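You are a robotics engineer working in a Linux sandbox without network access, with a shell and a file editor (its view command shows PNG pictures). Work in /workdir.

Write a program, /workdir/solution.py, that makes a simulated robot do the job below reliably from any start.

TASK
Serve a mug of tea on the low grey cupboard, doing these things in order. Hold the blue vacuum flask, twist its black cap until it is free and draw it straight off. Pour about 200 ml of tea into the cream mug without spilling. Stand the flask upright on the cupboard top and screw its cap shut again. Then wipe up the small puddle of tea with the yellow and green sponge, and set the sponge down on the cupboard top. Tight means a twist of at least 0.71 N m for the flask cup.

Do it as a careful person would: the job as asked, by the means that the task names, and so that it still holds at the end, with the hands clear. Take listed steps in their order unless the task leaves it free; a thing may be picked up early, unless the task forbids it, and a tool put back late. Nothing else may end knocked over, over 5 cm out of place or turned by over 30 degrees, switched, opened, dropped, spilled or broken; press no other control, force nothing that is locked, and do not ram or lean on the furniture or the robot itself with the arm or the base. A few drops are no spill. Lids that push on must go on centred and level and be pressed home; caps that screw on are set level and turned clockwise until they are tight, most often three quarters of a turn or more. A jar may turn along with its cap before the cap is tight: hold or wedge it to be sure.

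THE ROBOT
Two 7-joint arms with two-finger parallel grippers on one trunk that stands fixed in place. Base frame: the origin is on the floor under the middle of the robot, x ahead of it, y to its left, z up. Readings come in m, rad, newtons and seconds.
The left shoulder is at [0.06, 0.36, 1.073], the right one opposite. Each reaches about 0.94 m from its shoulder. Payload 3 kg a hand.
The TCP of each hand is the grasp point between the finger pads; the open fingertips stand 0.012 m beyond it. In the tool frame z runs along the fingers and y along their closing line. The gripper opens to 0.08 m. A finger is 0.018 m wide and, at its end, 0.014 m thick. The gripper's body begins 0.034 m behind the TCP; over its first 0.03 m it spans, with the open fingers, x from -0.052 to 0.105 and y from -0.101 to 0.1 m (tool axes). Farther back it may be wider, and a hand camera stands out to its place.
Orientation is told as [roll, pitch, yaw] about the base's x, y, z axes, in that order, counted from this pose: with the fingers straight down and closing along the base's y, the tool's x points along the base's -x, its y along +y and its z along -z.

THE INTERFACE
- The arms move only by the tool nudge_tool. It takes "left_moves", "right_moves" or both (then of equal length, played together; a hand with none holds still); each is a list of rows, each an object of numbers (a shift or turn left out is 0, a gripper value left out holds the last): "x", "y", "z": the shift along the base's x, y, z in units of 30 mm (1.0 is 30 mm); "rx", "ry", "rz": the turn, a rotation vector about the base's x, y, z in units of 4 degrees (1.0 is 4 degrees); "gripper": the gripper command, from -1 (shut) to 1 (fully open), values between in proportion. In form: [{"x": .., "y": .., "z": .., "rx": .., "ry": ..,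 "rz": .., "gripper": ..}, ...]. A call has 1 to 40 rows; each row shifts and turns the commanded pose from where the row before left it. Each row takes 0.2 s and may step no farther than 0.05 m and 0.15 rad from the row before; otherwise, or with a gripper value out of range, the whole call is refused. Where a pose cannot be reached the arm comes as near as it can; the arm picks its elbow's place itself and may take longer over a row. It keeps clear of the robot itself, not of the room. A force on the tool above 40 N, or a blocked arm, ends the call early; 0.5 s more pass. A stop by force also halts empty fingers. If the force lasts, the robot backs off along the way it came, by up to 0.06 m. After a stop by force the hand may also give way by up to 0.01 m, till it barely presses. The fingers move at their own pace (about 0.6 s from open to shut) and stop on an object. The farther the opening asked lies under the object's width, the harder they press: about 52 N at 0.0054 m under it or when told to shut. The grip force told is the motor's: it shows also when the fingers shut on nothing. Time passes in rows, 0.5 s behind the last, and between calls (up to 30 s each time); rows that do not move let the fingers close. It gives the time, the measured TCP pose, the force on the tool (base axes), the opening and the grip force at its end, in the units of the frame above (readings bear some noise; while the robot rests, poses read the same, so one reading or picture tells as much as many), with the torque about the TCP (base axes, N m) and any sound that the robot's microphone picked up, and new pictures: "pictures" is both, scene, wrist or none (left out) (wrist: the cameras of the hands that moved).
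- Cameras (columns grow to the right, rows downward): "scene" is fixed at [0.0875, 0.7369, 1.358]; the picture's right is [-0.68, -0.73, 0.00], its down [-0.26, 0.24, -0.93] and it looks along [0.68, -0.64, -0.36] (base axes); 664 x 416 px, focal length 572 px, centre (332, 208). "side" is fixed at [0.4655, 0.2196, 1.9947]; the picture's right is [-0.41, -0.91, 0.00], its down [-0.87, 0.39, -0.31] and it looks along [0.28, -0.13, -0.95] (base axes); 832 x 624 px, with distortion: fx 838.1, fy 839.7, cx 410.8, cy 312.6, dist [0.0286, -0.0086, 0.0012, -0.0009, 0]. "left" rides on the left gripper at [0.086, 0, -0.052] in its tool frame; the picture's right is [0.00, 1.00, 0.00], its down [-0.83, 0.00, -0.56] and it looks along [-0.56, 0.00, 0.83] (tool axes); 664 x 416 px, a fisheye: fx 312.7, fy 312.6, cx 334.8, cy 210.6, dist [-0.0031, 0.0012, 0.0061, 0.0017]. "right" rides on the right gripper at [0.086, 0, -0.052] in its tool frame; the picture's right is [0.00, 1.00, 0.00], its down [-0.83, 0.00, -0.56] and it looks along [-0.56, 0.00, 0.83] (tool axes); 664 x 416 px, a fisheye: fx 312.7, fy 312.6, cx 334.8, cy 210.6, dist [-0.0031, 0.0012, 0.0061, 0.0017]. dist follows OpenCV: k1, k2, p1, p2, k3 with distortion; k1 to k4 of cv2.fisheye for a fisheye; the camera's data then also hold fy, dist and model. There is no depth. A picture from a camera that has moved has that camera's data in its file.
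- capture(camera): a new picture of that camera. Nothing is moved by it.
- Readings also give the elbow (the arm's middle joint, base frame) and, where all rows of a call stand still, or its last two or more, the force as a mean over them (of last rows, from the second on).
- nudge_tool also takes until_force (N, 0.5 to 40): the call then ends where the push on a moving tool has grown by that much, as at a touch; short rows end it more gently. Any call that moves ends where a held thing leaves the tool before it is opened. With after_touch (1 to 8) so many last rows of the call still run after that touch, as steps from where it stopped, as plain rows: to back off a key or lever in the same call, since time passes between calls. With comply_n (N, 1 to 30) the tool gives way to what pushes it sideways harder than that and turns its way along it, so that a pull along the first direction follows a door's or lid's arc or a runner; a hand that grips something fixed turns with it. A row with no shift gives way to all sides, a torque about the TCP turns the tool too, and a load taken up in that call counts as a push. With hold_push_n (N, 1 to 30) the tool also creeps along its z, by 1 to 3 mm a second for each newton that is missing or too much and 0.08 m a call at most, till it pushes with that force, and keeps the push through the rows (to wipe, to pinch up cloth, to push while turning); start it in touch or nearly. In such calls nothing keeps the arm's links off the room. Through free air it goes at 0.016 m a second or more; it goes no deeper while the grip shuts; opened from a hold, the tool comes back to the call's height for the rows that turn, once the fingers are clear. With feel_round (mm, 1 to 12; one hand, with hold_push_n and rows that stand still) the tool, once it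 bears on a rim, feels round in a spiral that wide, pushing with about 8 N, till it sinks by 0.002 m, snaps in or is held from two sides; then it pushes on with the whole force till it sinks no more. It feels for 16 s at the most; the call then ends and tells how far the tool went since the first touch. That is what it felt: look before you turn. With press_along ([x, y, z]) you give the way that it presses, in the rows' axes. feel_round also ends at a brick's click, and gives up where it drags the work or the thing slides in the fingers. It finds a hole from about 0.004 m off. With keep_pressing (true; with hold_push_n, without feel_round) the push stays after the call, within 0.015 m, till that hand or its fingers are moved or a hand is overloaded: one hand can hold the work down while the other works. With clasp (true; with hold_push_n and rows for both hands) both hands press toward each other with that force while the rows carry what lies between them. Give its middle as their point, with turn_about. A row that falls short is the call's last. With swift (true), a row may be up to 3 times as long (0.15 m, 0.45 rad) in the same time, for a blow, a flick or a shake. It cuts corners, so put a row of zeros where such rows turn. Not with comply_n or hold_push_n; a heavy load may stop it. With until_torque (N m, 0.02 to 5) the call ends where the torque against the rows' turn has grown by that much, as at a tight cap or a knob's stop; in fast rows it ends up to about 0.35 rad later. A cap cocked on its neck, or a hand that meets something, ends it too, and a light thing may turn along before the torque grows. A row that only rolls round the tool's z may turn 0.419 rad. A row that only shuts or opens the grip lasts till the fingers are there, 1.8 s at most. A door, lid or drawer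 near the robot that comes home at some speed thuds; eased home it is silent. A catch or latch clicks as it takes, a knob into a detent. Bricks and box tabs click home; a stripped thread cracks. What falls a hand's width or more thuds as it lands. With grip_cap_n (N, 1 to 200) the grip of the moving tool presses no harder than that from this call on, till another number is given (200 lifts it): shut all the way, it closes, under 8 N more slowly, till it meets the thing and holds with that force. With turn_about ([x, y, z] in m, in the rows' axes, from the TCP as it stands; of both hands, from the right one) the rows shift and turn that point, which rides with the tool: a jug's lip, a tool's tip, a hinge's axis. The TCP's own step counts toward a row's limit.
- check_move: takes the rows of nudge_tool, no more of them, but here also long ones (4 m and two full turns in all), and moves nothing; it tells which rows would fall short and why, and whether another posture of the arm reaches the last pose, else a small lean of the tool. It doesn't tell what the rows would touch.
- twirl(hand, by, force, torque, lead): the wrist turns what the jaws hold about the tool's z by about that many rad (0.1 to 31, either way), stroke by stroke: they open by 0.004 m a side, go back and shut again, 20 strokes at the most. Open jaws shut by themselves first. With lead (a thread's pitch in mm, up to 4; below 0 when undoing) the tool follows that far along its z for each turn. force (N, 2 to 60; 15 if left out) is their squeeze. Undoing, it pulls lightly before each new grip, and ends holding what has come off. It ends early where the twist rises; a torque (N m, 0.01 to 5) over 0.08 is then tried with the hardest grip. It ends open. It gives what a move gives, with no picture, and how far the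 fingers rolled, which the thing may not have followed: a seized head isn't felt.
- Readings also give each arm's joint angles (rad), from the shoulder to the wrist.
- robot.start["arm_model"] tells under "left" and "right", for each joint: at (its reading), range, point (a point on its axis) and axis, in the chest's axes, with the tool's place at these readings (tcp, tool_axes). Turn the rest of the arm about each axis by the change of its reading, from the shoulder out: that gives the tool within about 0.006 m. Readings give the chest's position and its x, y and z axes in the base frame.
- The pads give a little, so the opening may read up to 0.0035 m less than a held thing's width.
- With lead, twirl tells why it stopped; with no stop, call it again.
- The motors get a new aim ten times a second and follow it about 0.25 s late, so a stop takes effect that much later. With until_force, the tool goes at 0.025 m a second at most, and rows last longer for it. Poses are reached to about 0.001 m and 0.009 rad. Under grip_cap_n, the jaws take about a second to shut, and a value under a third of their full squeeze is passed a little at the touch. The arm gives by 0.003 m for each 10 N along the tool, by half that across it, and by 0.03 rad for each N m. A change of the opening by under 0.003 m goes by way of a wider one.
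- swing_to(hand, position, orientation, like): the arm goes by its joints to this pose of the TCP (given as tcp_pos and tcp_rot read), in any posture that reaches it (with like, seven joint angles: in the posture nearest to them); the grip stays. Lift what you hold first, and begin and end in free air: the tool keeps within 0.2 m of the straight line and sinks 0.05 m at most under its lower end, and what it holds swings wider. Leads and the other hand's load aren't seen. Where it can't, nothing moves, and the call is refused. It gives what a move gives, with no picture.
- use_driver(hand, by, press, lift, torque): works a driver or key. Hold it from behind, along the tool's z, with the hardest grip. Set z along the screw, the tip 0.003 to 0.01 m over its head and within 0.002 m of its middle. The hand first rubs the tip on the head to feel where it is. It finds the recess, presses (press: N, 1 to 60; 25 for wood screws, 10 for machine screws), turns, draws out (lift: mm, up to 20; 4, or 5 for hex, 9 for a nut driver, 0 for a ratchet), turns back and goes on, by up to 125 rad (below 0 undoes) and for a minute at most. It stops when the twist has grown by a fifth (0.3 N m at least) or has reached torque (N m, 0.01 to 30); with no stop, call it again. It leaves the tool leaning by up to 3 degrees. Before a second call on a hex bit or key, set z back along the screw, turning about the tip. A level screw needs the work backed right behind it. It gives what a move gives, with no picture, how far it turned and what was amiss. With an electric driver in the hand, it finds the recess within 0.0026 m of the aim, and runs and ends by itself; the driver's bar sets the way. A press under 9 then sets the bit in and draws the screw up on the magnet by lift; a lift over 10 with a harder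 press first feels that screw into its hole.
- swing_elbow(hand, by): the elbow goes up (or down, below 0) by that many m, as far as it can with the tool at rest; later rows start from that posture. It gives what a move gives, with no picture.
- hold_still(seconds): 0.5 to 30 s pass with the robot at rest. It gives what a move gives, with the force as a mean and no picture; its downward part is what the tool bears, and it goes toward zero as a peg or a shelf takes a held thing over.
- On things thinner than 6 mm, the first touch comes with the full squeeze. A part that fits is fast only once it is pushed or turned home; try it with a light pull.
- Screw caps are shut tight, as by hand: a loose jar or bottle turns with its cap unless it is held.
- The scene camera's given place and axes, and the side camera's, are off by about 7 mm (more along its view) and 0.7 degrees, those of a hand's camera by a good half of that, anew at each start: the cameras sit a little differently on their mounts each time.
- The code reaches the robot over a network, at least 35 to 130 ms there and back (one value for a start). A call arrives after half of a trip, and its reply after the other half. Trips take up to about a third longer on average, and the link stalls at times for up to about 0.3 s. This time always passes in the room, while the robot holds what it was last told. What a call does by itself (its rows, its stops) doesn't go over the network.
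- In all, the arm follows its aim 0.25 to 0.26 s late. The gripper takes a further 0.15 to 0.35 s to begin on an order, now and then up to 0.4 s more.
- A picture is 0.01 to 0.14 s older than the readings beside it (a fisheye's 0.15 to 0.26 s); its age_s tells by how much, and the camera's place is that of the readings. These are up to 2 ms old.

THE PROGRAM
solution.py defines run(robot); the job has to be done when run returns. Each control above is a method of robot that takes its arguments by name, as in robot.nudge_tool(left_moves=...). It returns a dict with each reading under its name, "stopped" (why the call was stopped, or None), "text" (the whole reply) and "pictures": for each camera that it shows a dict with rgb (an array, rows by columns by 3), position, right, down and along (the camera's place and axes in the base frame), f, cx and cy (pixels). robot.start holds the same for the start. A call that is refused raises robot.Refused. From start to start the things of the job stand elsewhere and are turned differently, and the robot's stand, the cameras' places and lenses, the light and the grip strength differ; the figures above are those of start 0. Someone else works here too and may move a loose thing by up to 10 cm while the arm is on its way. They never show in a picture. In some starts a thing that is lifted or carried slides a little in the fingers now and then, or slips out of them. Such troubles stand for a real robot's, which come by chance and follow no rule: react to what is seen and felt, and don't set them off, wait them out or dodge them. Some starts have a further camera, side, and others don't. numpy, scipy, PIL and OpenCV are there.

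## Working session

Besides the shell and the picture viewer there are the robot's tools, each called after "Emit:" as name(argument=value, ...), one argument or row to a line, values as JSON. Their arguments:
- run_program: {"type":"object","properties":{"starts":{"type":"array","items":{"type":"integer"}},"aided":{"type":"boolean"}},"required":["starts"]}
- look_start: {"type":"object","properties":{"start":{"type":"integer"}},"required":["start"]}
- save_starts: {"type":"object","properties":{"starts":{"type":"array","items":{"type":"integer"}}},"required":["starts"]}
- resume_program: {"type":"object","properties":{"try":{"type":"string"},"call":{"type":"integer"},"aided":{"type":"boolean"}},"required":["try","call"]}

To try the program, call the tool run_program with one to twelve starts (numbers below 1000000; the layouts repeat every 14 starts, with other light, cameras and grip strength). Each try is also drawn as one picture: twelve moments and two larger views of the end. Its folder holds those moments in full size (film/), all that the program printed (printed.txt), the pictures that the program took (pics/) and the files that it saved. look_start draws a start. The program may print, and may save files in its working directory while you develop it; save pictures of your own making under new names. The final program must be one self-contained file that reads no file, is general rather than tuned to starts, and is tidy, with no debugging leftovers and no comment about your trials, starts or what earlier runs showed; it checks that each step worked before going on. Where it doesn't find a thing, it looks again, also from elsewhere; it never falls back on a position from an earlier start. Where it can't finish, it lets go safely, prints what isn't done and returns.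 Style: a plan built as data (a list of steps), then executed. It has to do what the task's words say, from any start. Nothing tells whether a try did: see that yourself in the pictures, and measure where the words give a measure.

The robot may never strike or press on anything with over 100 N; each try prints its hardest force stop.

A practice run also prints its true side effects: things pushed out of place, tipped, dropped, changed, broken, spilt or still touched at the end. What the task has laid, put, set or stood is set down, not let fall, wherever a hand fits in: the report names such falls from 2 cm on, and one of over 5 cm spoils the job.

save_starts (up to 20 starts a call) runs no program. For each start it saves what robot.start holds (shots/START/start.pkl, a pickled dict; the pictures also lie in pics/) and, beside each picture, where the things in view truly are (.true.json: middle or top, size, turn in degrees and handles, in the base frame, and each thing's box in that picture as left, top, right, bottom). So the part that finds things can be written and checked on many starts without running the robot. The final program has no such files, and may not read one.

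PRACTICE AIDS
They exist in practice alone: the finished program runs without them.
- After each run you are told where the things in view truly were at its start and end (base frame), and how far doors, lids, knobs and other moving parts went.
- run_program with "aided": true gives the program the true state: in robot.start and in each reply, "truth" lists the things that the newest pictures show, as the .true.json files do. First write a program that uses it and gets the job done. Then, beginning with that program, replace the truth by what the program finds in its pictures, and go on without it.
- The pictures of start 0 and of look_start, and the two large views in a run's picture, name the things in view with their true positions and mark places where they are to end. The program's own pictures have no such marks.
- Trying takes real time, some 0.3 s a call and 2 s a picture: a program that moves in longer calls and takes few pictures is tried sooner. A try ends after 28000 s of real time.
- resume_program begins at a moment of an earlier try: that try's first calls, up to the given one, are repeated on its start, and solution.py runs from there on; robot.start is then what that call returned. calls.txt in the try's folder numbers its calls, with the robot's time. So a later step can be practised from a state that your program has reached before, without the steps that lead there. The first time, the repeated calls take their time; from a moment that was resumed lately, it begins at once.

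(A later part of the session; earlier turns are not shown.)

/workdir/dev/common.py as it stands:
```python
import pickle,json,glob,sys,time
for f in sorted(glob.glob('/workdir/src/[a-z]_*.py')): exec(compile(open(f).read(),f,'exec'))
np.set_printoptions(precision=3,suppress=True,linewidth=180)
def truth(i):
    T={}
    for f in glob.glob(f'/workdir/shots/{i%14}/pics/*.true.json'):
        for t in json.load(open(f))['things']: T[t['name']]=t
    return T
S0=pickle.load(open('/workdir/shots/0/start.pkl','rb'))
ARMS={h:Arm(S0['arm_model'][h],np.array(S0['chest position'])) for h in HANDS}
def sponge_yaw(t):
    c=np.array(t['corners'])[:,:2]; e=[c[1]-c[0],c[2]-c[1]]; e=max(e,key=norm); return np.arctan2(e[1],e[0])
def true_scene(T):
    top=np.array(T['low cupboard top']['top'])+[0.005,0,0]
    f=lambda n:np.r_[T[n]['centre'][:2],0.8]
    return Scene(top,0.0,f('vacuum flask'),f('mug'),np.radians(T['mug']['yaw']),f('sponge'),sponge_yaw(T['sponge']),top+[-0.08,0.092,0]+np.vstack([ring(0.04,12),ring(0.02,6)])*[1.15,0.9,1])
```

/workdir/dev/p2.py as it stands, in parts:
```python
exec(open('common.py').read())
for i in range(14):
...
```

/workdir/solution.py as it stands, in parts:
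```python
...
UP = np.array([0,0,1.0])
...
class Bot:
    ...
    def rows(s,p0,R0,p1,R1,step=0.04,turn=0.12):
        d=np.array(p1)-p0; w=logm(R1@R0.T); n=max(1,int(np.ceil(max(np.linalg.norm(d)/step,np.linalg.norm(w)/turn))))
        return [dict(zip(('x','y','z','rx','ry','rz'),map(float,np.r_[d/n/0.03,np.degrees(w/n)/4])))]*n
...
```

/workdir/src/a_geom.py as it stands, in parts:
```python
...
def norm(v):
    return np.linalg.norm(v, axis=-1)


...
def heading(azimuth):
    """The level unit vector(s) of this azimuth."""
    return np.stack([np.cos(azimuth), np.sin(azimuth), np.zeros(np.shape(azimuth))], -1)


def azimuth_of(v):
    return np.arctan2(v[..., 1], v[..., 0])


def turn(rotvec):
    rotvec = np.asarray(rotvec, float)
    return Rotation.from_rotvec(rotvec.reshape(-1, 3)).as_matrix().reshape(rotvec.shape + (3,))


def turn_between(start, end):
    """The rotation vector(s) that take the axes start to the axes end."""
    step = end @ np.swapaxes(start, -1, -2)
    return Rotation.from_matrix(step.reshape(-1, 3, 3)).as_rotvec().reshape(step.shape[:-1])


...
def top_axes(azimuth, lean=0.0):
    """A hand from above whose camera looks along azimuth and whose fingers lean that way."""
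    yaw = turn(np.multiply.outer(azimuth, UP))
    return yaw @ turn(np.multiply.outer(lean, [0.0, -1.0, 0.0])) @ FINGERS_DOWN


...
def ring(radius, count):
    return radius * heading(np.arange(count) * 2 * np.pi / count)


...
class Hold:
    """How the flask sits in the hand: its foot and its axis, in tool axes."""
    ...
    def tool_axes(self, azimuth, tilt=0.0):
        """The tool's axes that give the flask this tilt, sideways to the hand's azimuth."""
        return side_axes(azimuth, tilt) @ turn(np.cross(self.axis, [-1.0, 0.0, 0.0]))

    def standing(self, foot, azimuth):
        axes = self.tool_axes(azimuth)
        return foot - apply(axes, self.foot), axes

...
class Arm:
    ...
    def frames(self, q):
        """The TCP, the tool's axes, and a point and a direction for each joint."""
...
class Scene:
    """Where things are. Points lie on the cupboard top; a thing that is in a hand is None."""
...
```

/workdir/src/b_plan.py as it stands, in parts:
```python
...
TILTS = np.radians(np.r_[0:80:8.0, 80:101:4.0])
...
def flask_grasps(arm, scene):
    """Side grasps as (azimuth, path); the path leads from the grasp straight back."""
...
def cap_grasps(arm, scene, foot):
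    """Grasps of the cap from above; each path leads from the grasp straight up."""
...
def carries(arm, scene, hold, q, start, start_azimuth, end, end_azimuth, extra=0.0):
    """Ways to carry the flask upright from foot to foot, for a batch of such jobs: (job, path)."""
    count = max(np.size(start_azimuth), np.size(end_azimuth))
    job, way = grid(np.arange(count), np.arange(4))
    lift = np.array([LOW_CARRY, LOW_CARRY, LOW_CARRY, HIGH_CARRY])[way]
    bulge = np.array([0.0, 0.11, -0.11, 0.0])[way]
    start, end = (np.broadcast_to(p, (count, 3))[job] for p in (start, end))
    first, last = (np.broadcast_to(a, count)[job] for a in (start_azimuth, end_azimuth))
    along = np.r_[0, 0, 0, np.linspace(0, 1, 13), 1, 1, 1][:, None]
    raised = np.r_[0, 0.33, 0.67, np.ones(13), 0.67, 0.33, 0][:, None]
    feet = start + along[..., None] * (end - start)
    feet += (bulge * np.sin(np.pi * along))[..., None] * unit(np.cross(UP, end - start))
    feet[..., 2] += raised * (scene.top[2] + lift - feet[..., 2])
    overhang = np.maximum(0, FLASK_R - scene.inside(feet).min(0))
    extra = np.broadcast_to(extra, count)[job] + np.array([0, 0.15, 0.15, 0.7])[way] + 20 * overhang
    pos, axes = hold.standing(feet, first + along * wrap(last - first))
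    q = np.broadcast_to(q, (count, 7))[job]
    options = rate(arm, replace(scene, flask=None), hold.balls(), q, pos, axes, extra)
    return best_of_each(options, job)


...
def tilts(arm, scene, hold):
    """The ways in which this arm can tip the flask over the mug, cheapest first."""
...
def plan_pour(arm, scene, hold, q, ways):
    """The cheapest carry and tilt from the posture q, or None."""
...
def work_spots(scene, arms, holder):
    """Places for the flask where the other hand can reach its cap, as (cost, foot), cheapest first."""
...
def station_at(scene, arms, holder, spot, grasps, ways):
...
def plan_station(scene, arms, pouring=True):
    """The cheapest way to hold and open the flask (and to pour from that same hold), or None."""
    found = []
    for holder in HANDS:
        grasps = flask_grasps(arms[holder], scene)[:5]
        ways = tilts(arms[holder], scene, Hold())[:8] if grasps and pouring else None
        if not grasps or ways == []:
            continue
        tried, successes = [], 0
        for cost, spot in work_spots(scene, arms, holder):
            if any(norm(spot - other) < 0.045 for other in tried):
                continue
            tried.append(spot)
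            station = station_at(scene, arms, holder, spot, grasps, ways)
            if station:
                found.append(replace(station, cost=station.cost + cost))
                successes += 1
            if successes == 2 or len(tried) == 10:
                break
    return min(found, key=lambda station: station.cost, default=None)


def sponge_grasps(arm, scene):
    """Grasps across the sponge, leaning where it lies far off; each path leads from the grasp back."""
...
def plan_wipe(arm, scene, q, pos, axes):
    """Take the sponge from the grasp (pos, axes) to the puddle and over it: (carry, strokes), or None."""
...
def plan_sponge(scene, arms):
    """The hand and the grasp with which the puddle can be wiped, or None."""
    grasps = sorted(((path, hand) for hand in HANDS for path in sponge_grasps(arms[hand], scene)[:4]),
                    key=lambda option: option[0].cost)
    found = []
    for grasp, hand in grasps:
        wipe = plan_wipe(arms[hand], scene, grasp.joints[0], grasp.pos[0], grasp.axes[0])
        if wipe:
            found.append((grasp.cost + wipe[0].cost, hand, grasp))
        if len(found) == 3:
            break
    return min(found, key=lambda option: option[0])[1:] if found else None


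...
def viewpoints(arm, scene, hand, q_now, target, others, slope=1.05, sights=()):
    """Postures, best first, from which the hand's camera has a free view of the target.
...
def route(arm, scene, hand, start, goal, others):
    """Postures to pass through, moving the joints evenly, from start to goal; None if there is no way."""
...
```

```bash
cd /workdir/dev; cat > p3.py <<'E'
exec(open('common.py').read())
for i in (0,5,8,9):
    sc=true_scene(truth(i)); print(i,'F',sc.flask,'M',sc.mug,'S',sc.sponge,'P',sc.puddle.mean(0),'sponge grasps',[(h,[round(g.cost,2) for g in sponge_grasps(ARMS[h],replace(sc,flask=None))[:3]]) for h in HANDS])
    for holder in HANDS:
        grasps=flask_grasps(ARMS[holder],sc); ways=tilts(ARMS[holder],sc,Hold())
        print(' ',holder,'grasps',[(int(np.degrees(a)),round(float(g.cost),2)) for a,g in grasps]); print('   ways',[(int(np.degrees(w.azimuth)),int(w.side),round(float(w.tilt.cost),2)) for w,_ in ways])
        tried=[]
        if not grasps or not ways: continue
        for cost,spot in work_spots(sc,ARMS,holder):
            if any(norm(spot-o)<0.03 for o in tried): continue
            tried.append(spot); st=station_at(sc,ARMS,holder,spot,grasps[:5],ways[:8])
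            print('     ',spot[:2],'%.2f'%cost,st and ('%.2f'%st.cost,int(np.degrees(st.azimuth)),plan_sponge(replace(sc,flask=spot),ARMS) is not None))
            if len(tried)>7: break
E
python3 p3.py
```

```text
0 F [ 0.82  -0.085  0.8  ] M [ 0.688 -0.036  0.8  ] S [0.827 0.352 0.8  ] P [0.77  0.142 0.8  ] sponge grasps [('right', []), ('left', [np.float64(0.13), np.float64(0.14), np.float64(0.29)])]
  right grasps [(75, 0.09), (59, 0.1), (90, 0.19), (45, 0.21), (29, 0.92)]
   ways [(105, 1, 1.1), (119, 1, 1.1), (90, 1, 1.12), (75, 1, 1.17), (135, 1, 1.18), (59, 1, 1.35), (14, 1, 2.07)]
      [0.7 0.4] 1.90 None
      [0.7   0.325] 1.93 None
      [0.7   0.275] 2.27 ('4.91', 75, False)
  left grasps [(-75, 0.26), (-59, 0.29), (14, 1.59)]
   ways [(-90, -1, 1.12), (-75, -1, 1.18), (-59, -1, 1.46), (-14, -1, 1.52), (-105, -1, 1.6), (75, 1, 1.93), (-119, -1, 2.38), (-135, -1, 2.59), (-45, 1, 3.13)]
      [ 0.75  -0.175] 0.53 ('9.53', 14, True)
      [ 0.725 -0.2  ] 0.60 ('9.76', 14, True)
      [ 0.7   -0.175] 0.60 ('9.73', 14, True)
      [ 0.75  -0.225] 0.61 ('5.22', -59, True)
      [ 0.7   -0.225] 0.67 ('5.15', -59, True)
      [ 0.775 -0.2  ] 0.67 ('9.92', 0, True)
      [ 0.775 -0.25 ] 0.68 None
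      [ 0.725 -0.25 ] 0.68 ('5.03', -75, True)
5 F [ 0.821 -0.056  0.8  ] M [ 0.702 -0.196  0.8  ] S [0.919 0.152 0.8  ] P [0.72  0.092 0.8  ] sponge grasps [('right', []), ('left', [np.float64(1.91), np.float64(2.12), np.float64(2.19)])]
  right grasps [(75, 0.2), (90, 0.23), (0, 0.42), (-45, 1.02), (-29, 1.28)]
   ways [(105, 1, 1.1), (90, 1, 1.11), (119, 1, 1.12), (75, 1, 1.24), (0, 1, 1.48), (-14, 1, 1.65), (59, 1, 1.67), (45, 1, 2.7), (29, -1, 3.07)]
      [0.775 0.275] 0.97 None
      [0.75 0.3 ] 1.03 None
      [0.65  0.275] 1.05 ('3.80', 90, False)
      [0.7 0.3] 1.05 ('4.29', 75, True)
      [0.775 0.325] 1.07 None
      [0.725 0.325] 1.09 None
      [0.675 0.325] 1.12 ('4.31', 75, True)
      [0.75 0.35] 1.12 None
  left grasps [(-75, 0.17), (-59, 0.17), (-45, 0.41), (-14, 0.51), (-90, 0.58), (29, 1.57)]
   ways [(-119, -1, 1.59), (-29, -1, 1.62), (-105, -1, 1.62), (-59, -1, 2.06), (-75, -1, 2.51), (-90, -1, 2.53), (-45, 1, 3.21), (45, 1, 3.29)]
      [ 0.775 -0.325] 0.85 None
      [ 0.75 -0.35] 0.90 None
      [ 0.7  -0.35] 0.94 None
      [ 0.65  -0.325] 0.94 ('5.18', -75, True)
      [ 0.725 -0.325] 0.95 None
      [ 0.8 -0.3] 1.02 None
      [ 0.75 -0.1 ] 1.08 ('4.21', -90, True)
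      [ 0.8  -0.35] 1.09 None
8 F [ 0.83  -0.071  0.8  ] M [ 0.638 -0.139  0.8  ] S [0.925 0.165 0.8  ] P [0.72  0.192 0.8  ] sponge grasps [('right', []), ('left', [np.float64(2.37), np.float64(2.38), np.float64(2.91)])]
  right grasps [(75, 0.1), (59, 0.12), (45, 0.24), (90, 0.27), (0, 0.55), (-45, 1.21), (29, 1.39)]
   ways [(119, 1, 1.1), (105, 1, 1.11), (90, 1, 1.15), (75, 1, 1.21), (59, 1, 1.34), (45, 1, 1.84), (14, 1, 2.06), (0, 1, 2.2), (105, -1, 2.41), (29, -1, 2.93)]
      [0.7 0. ] 0.97 ('4.79', 105, True)
      [0.65  0.025] 1.10 ('5.18', 59, True)
      [0.775 0.375] 1.20 None
      [0.75 0.4 ] 1.26 None
      [0.65  0.375] 1.26 None
      [0.7 0.4] 1.28 None
      [0.775 0.425] 1.30 None
      [0.725 0.425] 1.31 None
  left grasps [(-59, 0.2), (-75, 0.23), (-45, 0.42), (-14, 0.55), (14, 2.27)]
   ways [(-119, -1, 1.1), (-105, -1, 1.1), (-90, -1, 1.14), (-75, -1, 1.27), (-29, -1, 1.53), (-135, -1, 1.85), (-59, -1, 1.93), (0, 1, 3.06), (-45, 1, 4.37)]
      [ 0.75  -0.225] 0.65 ('5.06', -75, True)
      [ 0.775 -0.2  ] 0.71 ('5.22', -75, True)
      [ 0.775 -0.25 ] 0.71 None
      [ 0.725 -0.25 ] 0.72 ('7.14', -90, True)
      [ 0.775 -0.15 ] 0.75 ('5.12', -75, True)
      [ 0.75  -0.075] 0.84 ('4.50', -90, True)
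      [ 0.75  -0.175] 0.85 ('5.10', -75, True)
      [ 0.8   -0.225] 0.94 None
9 F [0.915 0.038 0.8  ] M [ 0.681 -0.111  0.8  ] S [0.861 0.215 0.8  ] P [0.72  0.192 0.8  ] sponge grasps [('right', []), ('left', [np.float64(0.38), np.float64(0.53), np.float64(0.6)])]
  right grasps []
   ways [(105, 1, 1.1), (119, 1, 1.1), (90, 1, 1.12), (75, 1, 1.17), (59, 1, 1.27), (45, 1, 2.04), (0, 1, 2.94), (29, -1, 2.97), (14, 1, 3.05)]
  left grasps [(-45, 0.43), (-29, 0.82), (-59, 1.16)]
   ways [(-75, -1, 1.21), (-90, -1, 1.62), (-29, -1, 1.63), (-59, -1, 1.64), (-135, -1, 1.72), (-14, -1, 1.83), (-105, -1, 2.37), (-119, -1, 2.52), (-45, 1, 3.09)]
      [ 0.75 -0.25] 0.96 None
      [ 0.775 -0.225] 0.97 None
      [ 0.7  -0.25] 1.02 None
      [ 0.65 -0.25] 1.08 ('5.53', -59, True)
      [ 0.725 -0.225] 1.16 None
      [ 0.8  -0.25] 1.20 None
      [ 0.75 -0.2 ] 1.24 ('5.43', -90, True)
      [0.7 0. ] 1.27 ('4.87', -105, True)
```

```bash
cd /workdir/src; python3 - <<'E'
s=open('b_plan.py').read()
s=s.replace("+ 20 * overhang","+ 6 * overhang")
s=s.replace("""            if station:
                found.append(replace(station, cost=station.cost + cost))
                successes += 1
            if successes == 2 or len(tried) == 10:
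                break
""","""            if station:
                wiping = plan_sponge(replace(scene, flask=spot), arms)
                found.append(replace(station, cost=station.cost + cost + (wiping[0] if wiping else 20)))
                successes += wiping is not None
            if successes == 2 or len(tried) == 14:
                break
""")
s=s.replace('''    """The hand and the grasp with which the puddle can be wiped, or None."""''','''    """The cost, the hand and the grasp with which the puddle is best wiped, or None."""''')
s=s.replace("""        if len(found) == 3:
            break
    return min(found, key=lambda option: option[0])[1:] if found else None""","""        if len(found) == 2:
            break
    return min(found, key=lambda option: option[0], default=None)""")
open('b_plan.py','w').write(s)
E
cat > d_body.py <<'E'


# ---------------------------------------------------------------- the robot

class Failed(Exception):
    """A step did not work."""


class Body:
    """The robot's controls, in poses, metres and newtons."""

    def __init__(self, robot):
        self.robot, self.now = robot, robot.start
        chest = np.array(self.now["chest position"])
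        self.arms = {hand: Arm(self.now["arm_model"][hand], chest) for hand in HANDS}
        self.load = {hand: OPEN_HAND for hand in HANDS}
        self.lens_shift = {hand: np.zeros(3) for hand in HANDS}

    def call(self, control, **arguments):
        self.now = getattr(self.robot, control)(**arguments)
        return self.now["stopped"]

    def pose(self, hand):
        axes = Rotation.from_euler("xyz", self.now[hand + "_tcp_rot"]).as_matrix() @ FINGERS_DOWN
        return np.array(self.now[hand + "_tcp_pos"]), axes

    def joints(self, hand):
        return np.array(self.now[hand + "_joint angles"])

    def opening(self, hand):
        return self.now[hand + "_grip_width"]

    def twist(self, hand):
        return self.now[hand + "_torque"][2]

    def balls(self, hand):
        return self.arms[hand].balls(self.joints(hand), self.load[hand])

    def weigh(self, hand, seconds):
        """The weight on the hand, as a mean."""
        self.call("hold_still", seconds=seconds)
        return -self.now[hand + "_mean force"][2]

    def look(self, hand):
        return View(self.robot.capture(camera=hand)["pictures"][hand], self.lens_shift[hand])

    def grip(self, hand, force=None):
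        """Shut the hand with this force, or open it."""
        self.call("nudge_tool", **{hand + "_moves": [{"gripper": -1 if force else 1}]}, grip_cap_n=force or 200)
        self.call("hold_still", seconds=0.5)
        if not force:
            self.load[hand] = OPEN_HAND

    def follow(self, hand, pos, axes, step=0.02, swivel=0.07, start=None, **options):
        """Go through the poses, from the pose start if given; tells why the robot stopped, if it did."""
        pos = np.reshape(pos, (-1, 3))
        (last, last_axes), rows = start or self.pose(hand), []
        for goal, goal_axes in zip(pos, np.broadcast_to(axes, (len(pos), 3, 3))):
            shift, spin = goal - last, turn_between(last_axes, goal_axes)
            count = int(np.ceil(max(norm(shift) / step, norm(spin) / swivel, 1e-3)))
            row = np.r_[shift / 0.03, np.degrees(spin) / 4] / count
            rows += [dict(zip(("x", "y", "z", "rx", "ry", "rz"), row.tolist()))] * count
            last, last_axes = goal, goal_axes
        for first in range(0, len(rows), 40):
            stopped = self.call("nudge_tool", **{hand + "_moves": rows[first:first + 40]}, **options)
            if stopped:
                return stopped
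        return None

    def move(self, hand, pos, axes, **options):
        """Like follow, where nothing should be met."""
        stopped = self.follow(hand, pos, axes, **options)
        if stopped:
            raise Failed(f"the {hand} hand was stopped: {stopped}")
        if norm(self.pose(hand)[0] - np.reshape(pos, (-1, 3))[-1]) > 0.008:
            raise Failed(f"the {hand} hand fell short")

    def shift(self, hand, by, spin=0.0, **options):
        """Shift the hand and turn it about the vertical."""
        pos, axes = self.pose(hand)
        return self.follow(hand, pos + by, turn(spin * UP) @ axes, **options)

    def go(self, hand, goal, scene):
        """Bring the arm to the posture goal through free air; tells whether there was a way."""
        arm, last = self.arms[hand], self.joints(hand)
        way = route(arm, scene, self.load[hand], last, goal, self.balls(OTHER[hand]))
        for node in way or ():
            legs = int(np.ceil(np.abs((node - last) * [1, 1.5, 1, 1.5, 0.8, 1, 0.5]).max() / 0.9))
            for q in np.linspace(last, node, legs + 1)[1:]:
                self.swing(hand, q)
            last = node
        return way is not None

    def swing(self, hand, q):
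        pos, axes = self.arms[hand].frames(q)[:2]
        with warnings.catch_warnings():
            warnings.simplefilter("ignore")  # a level hand has many equal sets of angles
            angles = Rotation.from_matrix(axes @ FINGERS_DOWN).as_euler("xyz")
        try:
            stopped = self.call("swing_to", hand=hand, position=pos.tolist(), orientation=angles.tolist(),
                                like=q.tolist())
        except self.robot.Refused:
            stopped = self.follow(hand, *self.arms[hand].frames(np.linspace(self.joints(hand), q, 12)[1:])[:2])
        if stopped:
            raise Failed(f"the {hand} arm was stopped: {stopped}")
E
cat > c_vision.py <<'E'


# ---------------------------------------------------------------- seeing

class View:
    def __init__(self, picture, shift):
        self.rgb = picture["rgb"]
E
cat > e_job.py <<'E'


# ---------------------------------------------------------------- the job

TEA_ML, NEWTON_PER_ML = 200, 0.00981


class Job:
    def __init__(self, robot):
        self.body = Body(robot)
        self.arms = self.body.arms
        self.scene = Scene()
        self.holder = self.capper = self.wiper = None
        self.hold = Hold()
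        self.poured = 0.0

    def go(self, hand, goal):
        """Bring the arm to a posture; the other arm makes way if it has to."""
        if self.body.go(hand, goal, self.scene):
            return
        other = OTHER[hand]
        if not (self.body.load[other] is OPEN_HAND and self.body.go(other, Arm.HOME, self.scene)
                and self.body.go(hand, goal, self.scene)):
            raise Failed(f"no free way for the {hand} arm")

    def view(self, hand, target, avoid=None, **options):
        """A picture of the target from a good place, keeping clear of the balls avoid."""
        others = self.body.balls(OTHER[hand])
        if avoid is not None:
            others = np.vstack([others, avoid.reshape(-1, 4)])
        for q in viewpoints(self.arms[hand], self.scene, self.body.load[hand], self.body.joints(hand), target,
                            others, **options)[:4]:
            if self.body.go(hand, q, self.scene):
                return self.body.look(hand)
        raise Failed("no place to look from")

    def survey(self):
        views = []
        for hand in HANDS:
            arm = self.arms[hand]
            self.body.move(hand, [0.6, arm.shoulder[1] * 0.55, 1.33], top_axes(0.0, -0.15), step=0.04)
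            views.append(self.body.look(hand))
        self.see_scene(views)

    def take_flask(self):
        body = self.body
        for _ in range(4):
            station = plan_station(self.scene, self.arms)
            if not station:
                raise Failed("no way to hold the flask")
            self.holder, self.capper = station.holder, OTHER[station.holder]
            planned = self.scene.flask
            self.go(self.capper, Arm.HOME)
            self.go(self.holder, station.grasp.joints[-1])
            self.see_flask([body.look(self.holder)])
            if norm(self.scene.flask - planned) < 0.012:
                break
        self.station = station
        self.close_on_flask(azimuth_of(station.grasp.axes[0][:, 2]))
        if norm(station.spot - planned) > 0:
            self.stand_flask()

    def close_on_flask(self, azimuth):
        body, hand = self.body, self.holder
        for back in (0.06, 0.03, 0.012, 0.0):
            pos, axes = Hold().standing(self.scene.flask, azimuth)
            if (pos - body.pose(hand)[0]) @ axes[:, 2] > back - 0.02:
                body.move(hand, pos - back * axes[:, 2], axes, step=0.008)
                self.see_flask([body.look(hand)])
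        body.grip(hand, 200)
        if not 0.069 < body.opening(hand) < 0.078:
            raise Failed("the flask is not in the hand")
        self.hold = Hold()
        body.load[hand] = self.hold.balls()

    def stand_flask(self):
        body, hand, station = self.body, self.holder, self.station
        pos, axes = body.pose(hand)
        options = carries(self.arms[hand], self.scene, self.hold, body.joints(hand), pos + axes @ self.hold.foot,
                          azimuth_of(axes[:, 2]), station.spot, station.azimuth)
        if not options:
            raise Failed("no way to carry the flask")
        path = options[0][1]
        self.scene.flask = None
        body.move(hand, np.vstack([path.pos[:-3], path.pos[-1] + 0.012 * UP]), path.axes[:-2])
        if not body.shift(hand, -0.03 * UP, step=0.003, until_force=3):
            raise Failed("the flask met no top")
        for _ in range(4):
            if body.weigh(hand, 1) < 1:
                break
            body.shift(hand, -0.0007 * UP)
        body.grip(hand)
        self.scene.flask = station.spot
        body.shift(hand, -0.008 * heading(station.azimuth))
        self.see_flask([body.look(hand)])
        self.close_on_flask(station.azimuth)

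    def flask_foot(self):
        pos, axes = self.body.pose(self.holder)
        foot = pos + axes @ self.hold.foot
        return np.r_[(pos + PALM_GAP * axes[:, 2])[:2], foot[2]]

    def open_cap(self):
        body, hand = self.body, self.capper
        grasps = cap_grasps(self.arms[hand], self.scene, self.flask_foot())
        if not grasps:
            raise Failed("the cap is out of reach")
        grasp = grasps[0]
        self.go(hand, grasp.joints[-1])
        body.move(hand, grasp.pos[0] + 0.04 * UP, grasp.axes[0])
        body.look(hand)
        body.move(hand, grasp.pos[0], grasp.axes[0], step=0.005, until_force=4)
        body.grip(hand, 200)
        body.shift(hand, 0.0004 * UP, spin=0.7, swivel=0.035)
        for _ in range(3):
            stopped = body.call("twirl", hand=hand, by=-12, force=35, lead=-4)
            if body.opening(hand) < 0.078:
                break
        else:
            raise Failed(f"the cap did not come free: {stopped}")
        body.grip(hand, 200)
        body.look(hand)
        body.move(hand, grasp.pos[-1], body.pose(hand)[1], step=0.005, until_force=8)
        body.load[hand] = CAP_HAND
        body.look(hand)

    def pour(self):
        body, hand, arm = self.body, self.holder, self.arms[self.holder]
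        self.see_mug([self.view(self.capper, self.scene.mug + MUG_H * UP)])
        pour = plan_pour(arm, self.scene, self.hold, body.joints(hand), tilts(arm, self.scene, self.hold)[:10])
        if not pour:
            raise Failed("no way to pour")
        swept = arm.balls(np.vstack([pour.carry.joints[::2], pour.tilt.joints[::2]]), body.load[hand])
        self.see_mug([self.view(self.capper, self.scene.mug + MUG_H * UP, swept)])
        self.scene.flask = None
        body.move(hand, pour.carry.pos[:-3], pour.carry.axes[:-3])
        body.move(hand, pour.tilt.pos[0], pour.tilt.axes[0])
        body.look(hand), body.look(self.capper)

        def pose_at(tilt):
            pos = [np.interp(tilt, TILTS, pour.tilt.pos[:, i]) for i in range(3)]
            return np.array(pos), self.hold.tool_axes(pour.azimuth, pour.side * tilt)

        def tip(start, end, **options):
            pos, axes = zip(*(pose_at(t) for t in np.linspace(start, end, 2 + int(abs(end - start) / 0.07))[1:]))
            body.move(hand, pos, np.array(axes), start=pose_at(start), **options)
            return end

        tilt = tip(0, np.radians(48))
        full = body.weigh(hand, 30)
        body.look(hand), body.look(self.capper)
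        while self.poured < TEA_ML - 7 and tilt < TILTS[-1]:
            degrees = np.clip(0.7 * (TEA_ML - self.poured) / 35, 0.25, 3.0)
            tilt = tip(tilt, tilt + np.radians(degrees), swivel=0.012)
            if self.poured > 25:
                body.weigh(hand, 3)
            self.poured = (full - body.weigh(hand, 2 if self.poured < 25 else 12)) / NEWTON_PER_ML
        body.look(hand), body.look(self.capper)
        tip(tilt, 0)
        self.poured = (full - body.weigh(hand, 20)) / NEWTON_PER_ML
        print(f"poured {self.poured:.0f} ml")

    def shut_cap(self):
        body, hand = self.body, self.capper
        grasp = cap_grasps(self.arms[hand], self.scene, self.flask_foot())[0]
        self.go(hand, grasp.joints[-1])
        body.move(hand, grasp.pos[-1], grasp.axes[0])
        body.look(hand)
        body.follow(hand, grasp.pos[0] - 0.004 * UP, grasp.axes[0], step=0.004, until_force=5)
        body.call("twirl", hand=hand, by=12, force=35, lead=4, torque=0.95)
        body.grip(hand, 200)
        for _ in range(8):
            body.shift(hand, np.zeros(3), spin=-0.015, swivel=0.01)
            if body.twist(hand) > 0.9:
                break
        else:
            raise Failed("the cap is not tight")
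        body.grip(hand)
        body.shift(hand, 0.05 * UP)

    def release_flask(self):
        body, hand = self.body, self.holder
        self.go(self.capper, Arm.HOME)
        body.grip(hand)
        body.shift(hand, -BACK_OFF * body.pose(hand)[1][:, 2], step=0.008)
        self.see_flask([body.look(hand)])
        self.go(hand, Arm.HOME)

    def take_sponge(self):
        body = self.body
        self.see_puddle([self.view("left", self.scene.puddle.mean(0), slope=1.2)])
        for _ in range(4):
            plan = plan_sponge(self.scene, self.arms)
            if not plan:
                raise Failed("no way to take the sponge")
            _, hand, grasp = plan
            planned = self.scene.sponge
            self.go(hand, grasp.joints[-1])
            self.see_sponge([body.look(hand)])
            if norm(self.scene.sponge - planned) < 0.01:
                break
        self.wiper, self.sponge_grasp = hand, grasp
        body.move(hand, grasp.pos[::-1], grasp.axes[::-1], step=0.005, until_force=4)
        body.grip(hand, 12)
        body.load[hand] = SPONGE_HAND

    def wipe(self):
        body, hand = self.body, self.wiper
        carry, strokes = plan_wipe(self.arms[hand], self.scene, body.joints(hand), *body.pose(hand))
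        self.sponge_way = carry
        body.move(hand, carry.pos[:-2], carry.axes[:-2])
        body.look(hand)
        body.follow(hand, carry.pos[-1] - 0.01 * UP, carry.axes[-1], step=0.005, until_force=2.5)
        body.follow(hand, strokes.pos, strokes.axes, step=0.015, start=(strokes.pos[0], strokes.axes[0]),
                    hold_push_n=5, press_along=[0, 0, -1])
        body.shift(hand, 0.018 * UP)

    def lay_sponge_down(self):
        body, hand, carry = self.body, self.wiper, self.sponge_way
        body.move(hand, carry.pos[-3:1:-1], carry.axes[-3:1:-1])
        body.follow(hand, carry.pos[0] - 0.01 * UP, carry.axes[0], step=0.004, until_force=2)
        body.grip(hand)
        body.move(hand, self.sponge_grasp.pos[-1], self.sponge_grasp.axes[-1])
        body.look(hand)
        self.see_puddle([self.view("left", self.scene.puddle.mean(0), slope=1.2)])
        for hand in HANDS:
            self.go(hand, Arm.HOME)


PLAN = ["survey", "take_flask", "open_cap", "pour", "stand_flask", "shut_cap", "release_flask", "take_sponge", "wipe", "lay_sponge_down"]


def run(robot):
    job = Job(robot)
    for step in PLAN:
        print("==", step)
        getattr(job, step)()
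E
cd ../dev; cat > aid0.py <<'E'

# ---- development harness: truth instead of vision, and a log
import time as _t
np.set_printoptions(precision=3,suppress=True,linewidth=200)
TRUTH={}
def _upd(r):
    for t in r.get('truth',[]): TRUTH[t['name']]=t
def _yaw(t):
    c=np.array(t['corners'])[:,:2]; e=max([c[1]-c[0],c[2]-c[1]],key=norm); return np.arctan2(e[1],e[0])
def _f(n): return np.r_[TRUTH[n]['centre'][:2],0.8]
def see_scene(s,v):
    top=np.array(TRUTH['low cupboard top']['top'])+[0.005,0,0]
    s.scene=Scene(top,0.0,_f('vacuum flask'),_f('mug'),np.radians(TRUTH['mug']['yaw']),_f('sponge'),_yaw(TRUTH['sponge']),top+[-0.08,0.092,0]+np.vstack([ring(0.04,12),ring(0.02,6)])*[1.2,0.95,1])
def see_flask(s,v): s.scene.flask=_f('vacuum flask')
def see_mug(s,v): s.scene.mug=_f('mug'); s.scene.handle=np.radians(TRUTH['mug']['yaw'])
def see_sponge(s,v): s.scene.sponge=_f('sponge'); s.scene.sponge_yaw=_yaw(TRUTH['sponge'])
Job.see_scene=see_scene; Job.see_flask=see_flask; Job.see_mug=see_mug; Job.see_sponge=see_sponge; Job.see_puddle=lambda s,v:None
class Spy:
    def __init__(s,robot):
        s._r=robot; s.start=robot.start; s.Refused=robot.Refused; s.n=0; s.last=robot.start; s.pics=[]; _upd(robot.start)
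    def __getattr__(s,name):
        def f(**kw):
            s.n+=1
            try: r=getattr(s._r,name)(**kw)
            except s.Refused as e: print(s.n,'REFUSED',name,e); raise
            _upd(r)
            if name=='capture':
                import pickle,sys
                who=sys._getframe(2).f_code.co_name
                if who=='view': who=sys._getframe(3).f_code.co_name+'.view'
                s.pics.append(dict(n=s.n,who=who,cam=kw['camera'],pic={k:v for k,v in r['pictures'][kw['camera']].items() if k!='rgb'},
                    png=cv2.imencode('.png',r['pictures'][kw['camera']]['rgb'])[1],truth=dict(TRUTH),state={k:v for k,v in s.last.items() if k.startswith(('left_','right_'))}))
                return r
            s.last=r; out=f"{s.n} {r['time']:.0f}s {name[:5]}"
            for h in HANDS:
                R=Rotation.from_euler('xyz',r[h+'_tcp_rot']).as_matrix()@FINGERS_DOWN; p=np.array(r[h+'_tcp_pos'])
                if h+'_moves' in kw or kw.get('hand')==h or (name=='hold_still' and r[h+'_grip_width']<0.078):
                    out+=f" {h[0]} {p} w{r[h+'_grip_width']*1000:.1f} F{np.array(r.get(h+'_mean force',r[h+'_force']))} Tz{r[h+'_torque'][2]}"
                    if r[h+'_grip_width']<0.078 and TRUTH:
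                        n=min(('vacuum flask','flask cup','sponge'),key=lambda n:norm(np.array(TRUTH[n]['centre'])-p-(0.04*R[:,0] if n=='vacuum flask' else 0)) if n in TRUTH else 9)
                        out+=f" {n[:7]}@{np.round((np.array(TRUTH[n]['centre'])-p)@R*1000).astype(int)} t{TRUTH[n].get('tilt')}"
            ex=[l for l in r['text'].split('\n') if not l.startswith(('left_','right_','chest','time','truth')) and 'joints allow' not in l]
            for n in ('vacuum flask','mug','sponge'):
                if n in TRUTH:
                    c=np.array(TRUTH[n]['centre']); o=s.__dict__.setdefault('old',{}).get(n,c); s.old[n]=c
                    held=any(r[h+'_grip_width']<0.078 and norm(np.array(r[h+'_tcp_pos'])-c)<0.07 for h in HANDS)
                    if norm(c-o)>0.003 and not held: out+=f' MOVED {n} {o}->{c}'
            print(out,*[e[:90] for e in ex]); return r
        return f
_run=run
def run(robot):
    import pickle,traceback
    spy=Spy(robot); t0=_t.time()
    try: _run(spy)
    except Exception: traceback.print_exc(file=__import__('sys').stdout)
    pickle.dump(spy.pics,open('shots.pkl','wb')); print('END real %.0fs'%(_t.time()-t0))
E
cat ../src/[a-e]_*.py aid0.py > ../solution.py
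```

```text
(no output)
```

Emit:
run_program(
  starts=[11],
  aided=true,
)

```text
start 11: the program ran to its end; ended at 362 s after 157 calls; force stops 0; side effects: none; picture: runs/008_start11/film.png
truly, at the start (base frame, m): vacuum flask middle [0.73, -0.115, 0.926], turned -95.0 degrees; mug middle [0.836, -0.253, 0.847], turned -65.0 degrees; low cupboard top top [0.795, 0.05, 0.8], turned -90.0 degrees; sponge middle [0.664, 0.308, 0.816]; flask cup middle [0.73, -0.115, 1.032], turned -95.0 degrees
truly, at the end (base frame, m): vacuum flask middle [0.647, -0.052, 0.926], turned -79.0 degrees; mug middle [0.836, -0.253, 0.847], turned -65.0 degrees; low cupboard top top [0.795, 0.05, 0.8], turned -90.0 degrees; sponge middle [0.666, 0.309, 0.816]; flask cup middle [0.647, -0.052, 1.032], turned -85.0 degrees
truly, parts that move: left low cupboard door turns from 0 (shut) to 108 (open) degrees: 0 at the start, 0 to 0 on the way, 0 at the end
053  1.042] w79.8 F[-0.45  0.14  0.11] Tz0.0
122 295s hold_ r [ 0.647 -0.055  0.965] w72.9 F[-1.12  0.91  0.14] Tz-0.01 vacuum @[38 -1  3] t0
123 296s nudge l [ 0.648 -0.052  1.092] w79.8 F[0.6 0.5 0. ] Tz0.0
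== release_flask
124 298s swing l [0.623 0.17  1.21 ] w79.8 F[ 0.4  0.4 -0.4] Tz-0.04
125 300s swing l [0.5   0.36  1.281] w79.8 F[ 0.  -0.4 -0.1] Tz-0.01
126 302s nudge r [ 0.647 -0.056  0.964] w80.0 F[-0.2   0.21 -0.22] Tz0.0
127 302s hold_
128 305s nudge r [ 0.647 -0.12   0.963] w80.0 F[-0.9 -0.2  0.8] Tz-0.01
130 306s swing r [ 0.648 -0.201  1.063] w80.0 F[ 1.  -0.2  0.4] Tz0.0
131 309s swing r [ 0.558 -0.239  1.151] w80.0 F[-0.1  0.1 -0.5] Tz-0.02
132 311s swing r [ 0.5   -0.36   1.282] w80.0 F[ 1.2  0.6 -0.2] Tz-0.01
== take_sponge
133 313s swing l [0.641 0.269 1.163] w79.8 F[ 0.4 -0.1  0. ] Tz-0.02
134 315s swing l [0.717 0.143 1.   ] w79.8 F[-0.1  0.2  0.3] Tz0.0
136 319s swing l [0.664 0.307 0.906] w79.8 F[ 0.3  0.  -0.3] Tz0.0
138 323s nudge l [0.664 0.309 0.821] w79.8 F[-0.1 -0.7  0.6] Tz0.0
139 328s nudge l [0.664 0.309 0.821] w40.5 F[-0.01 -0.04  0.29] Tz-0.02 sponge@[-1  0  5] tNone
140 329s hold_ l [0.664 0.309 0.821] w40.5 F[-0.06 -0.04  0.92] Tz-0.01 sponge@[-1  0  4] tNone
== wipe
141 333s nudge l [0.673 0.125 0.84 ] w36.6 F[ 0.2  0.6 -0.7] Tz-0.02 sponge@[-1  0  6] tNone
143 335s nudge l [0.673 0.123 0.821] w36.6 F[-0.7 -0.8  0.3] Tz0.0 sponge@[0 0 4] tNone stopped in row 6 (left hand): the force on the tool changed by as much as was asked; the c
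144 343s nudge l [0.756 0.153 0.817] w36.6 F[1.5 1.  4.5] Tz0.02 sponge@[-1  0  1] tNone
145 345s nudge l [0.687 0.107 0.817] w36.6 F[2.4 0.4 4.7] Tz0.01 sponge@[-1  1  1] tNone
146 346s nudge l [0.684 0.107 0.831] w36.6 F[-0.4  0.3 -1.5] Tz-0.01 sponge@[-1  0  4] tNone
== lay_sponge_down
147 349s nudge l [0.663 0.308 0.841] w36.6 F[-0.3 -0.4 -0.6] Tz-0.01 sponge@[-1  0  6] tNone
148 351s nudge l [0.665 0.311 0.82 ] w36.6 F[-0.6  0.4  0.8] Tz0.0 sponge@[-1  0  3] tNone stopped in row 8 (left hand): the force on the tool changed by as much as was asked; the c
149 353s nudge l [0.665 0.31  0.82 ] w80.1 F[-0.09  0.02  0.01] Tz0.03
150 354s hold_
151 356s nudge l [0.664 0.308 0.906] w80.1 F[ 0.5 -0.6  0.4] Tz-0.02
153 358s swing l [0.718 0.144 1.   ] w80.1 F[ 0.  -0.2  0.3] Tz0.02
155 359s swing r [ 0.5   -0.36   1.282] w80.0 F[0.  0.2 0.4] Tz0.01
156 361s swing l [0.641 0.266 1.163] w80.1 F[ 0.2  0.  -0.2] Tz0.01
157 362s swing l [0.499 0.36  1.281] w80.1 F[-0.6 -1.3 -0.3] Tz0.0
END real 878s
```

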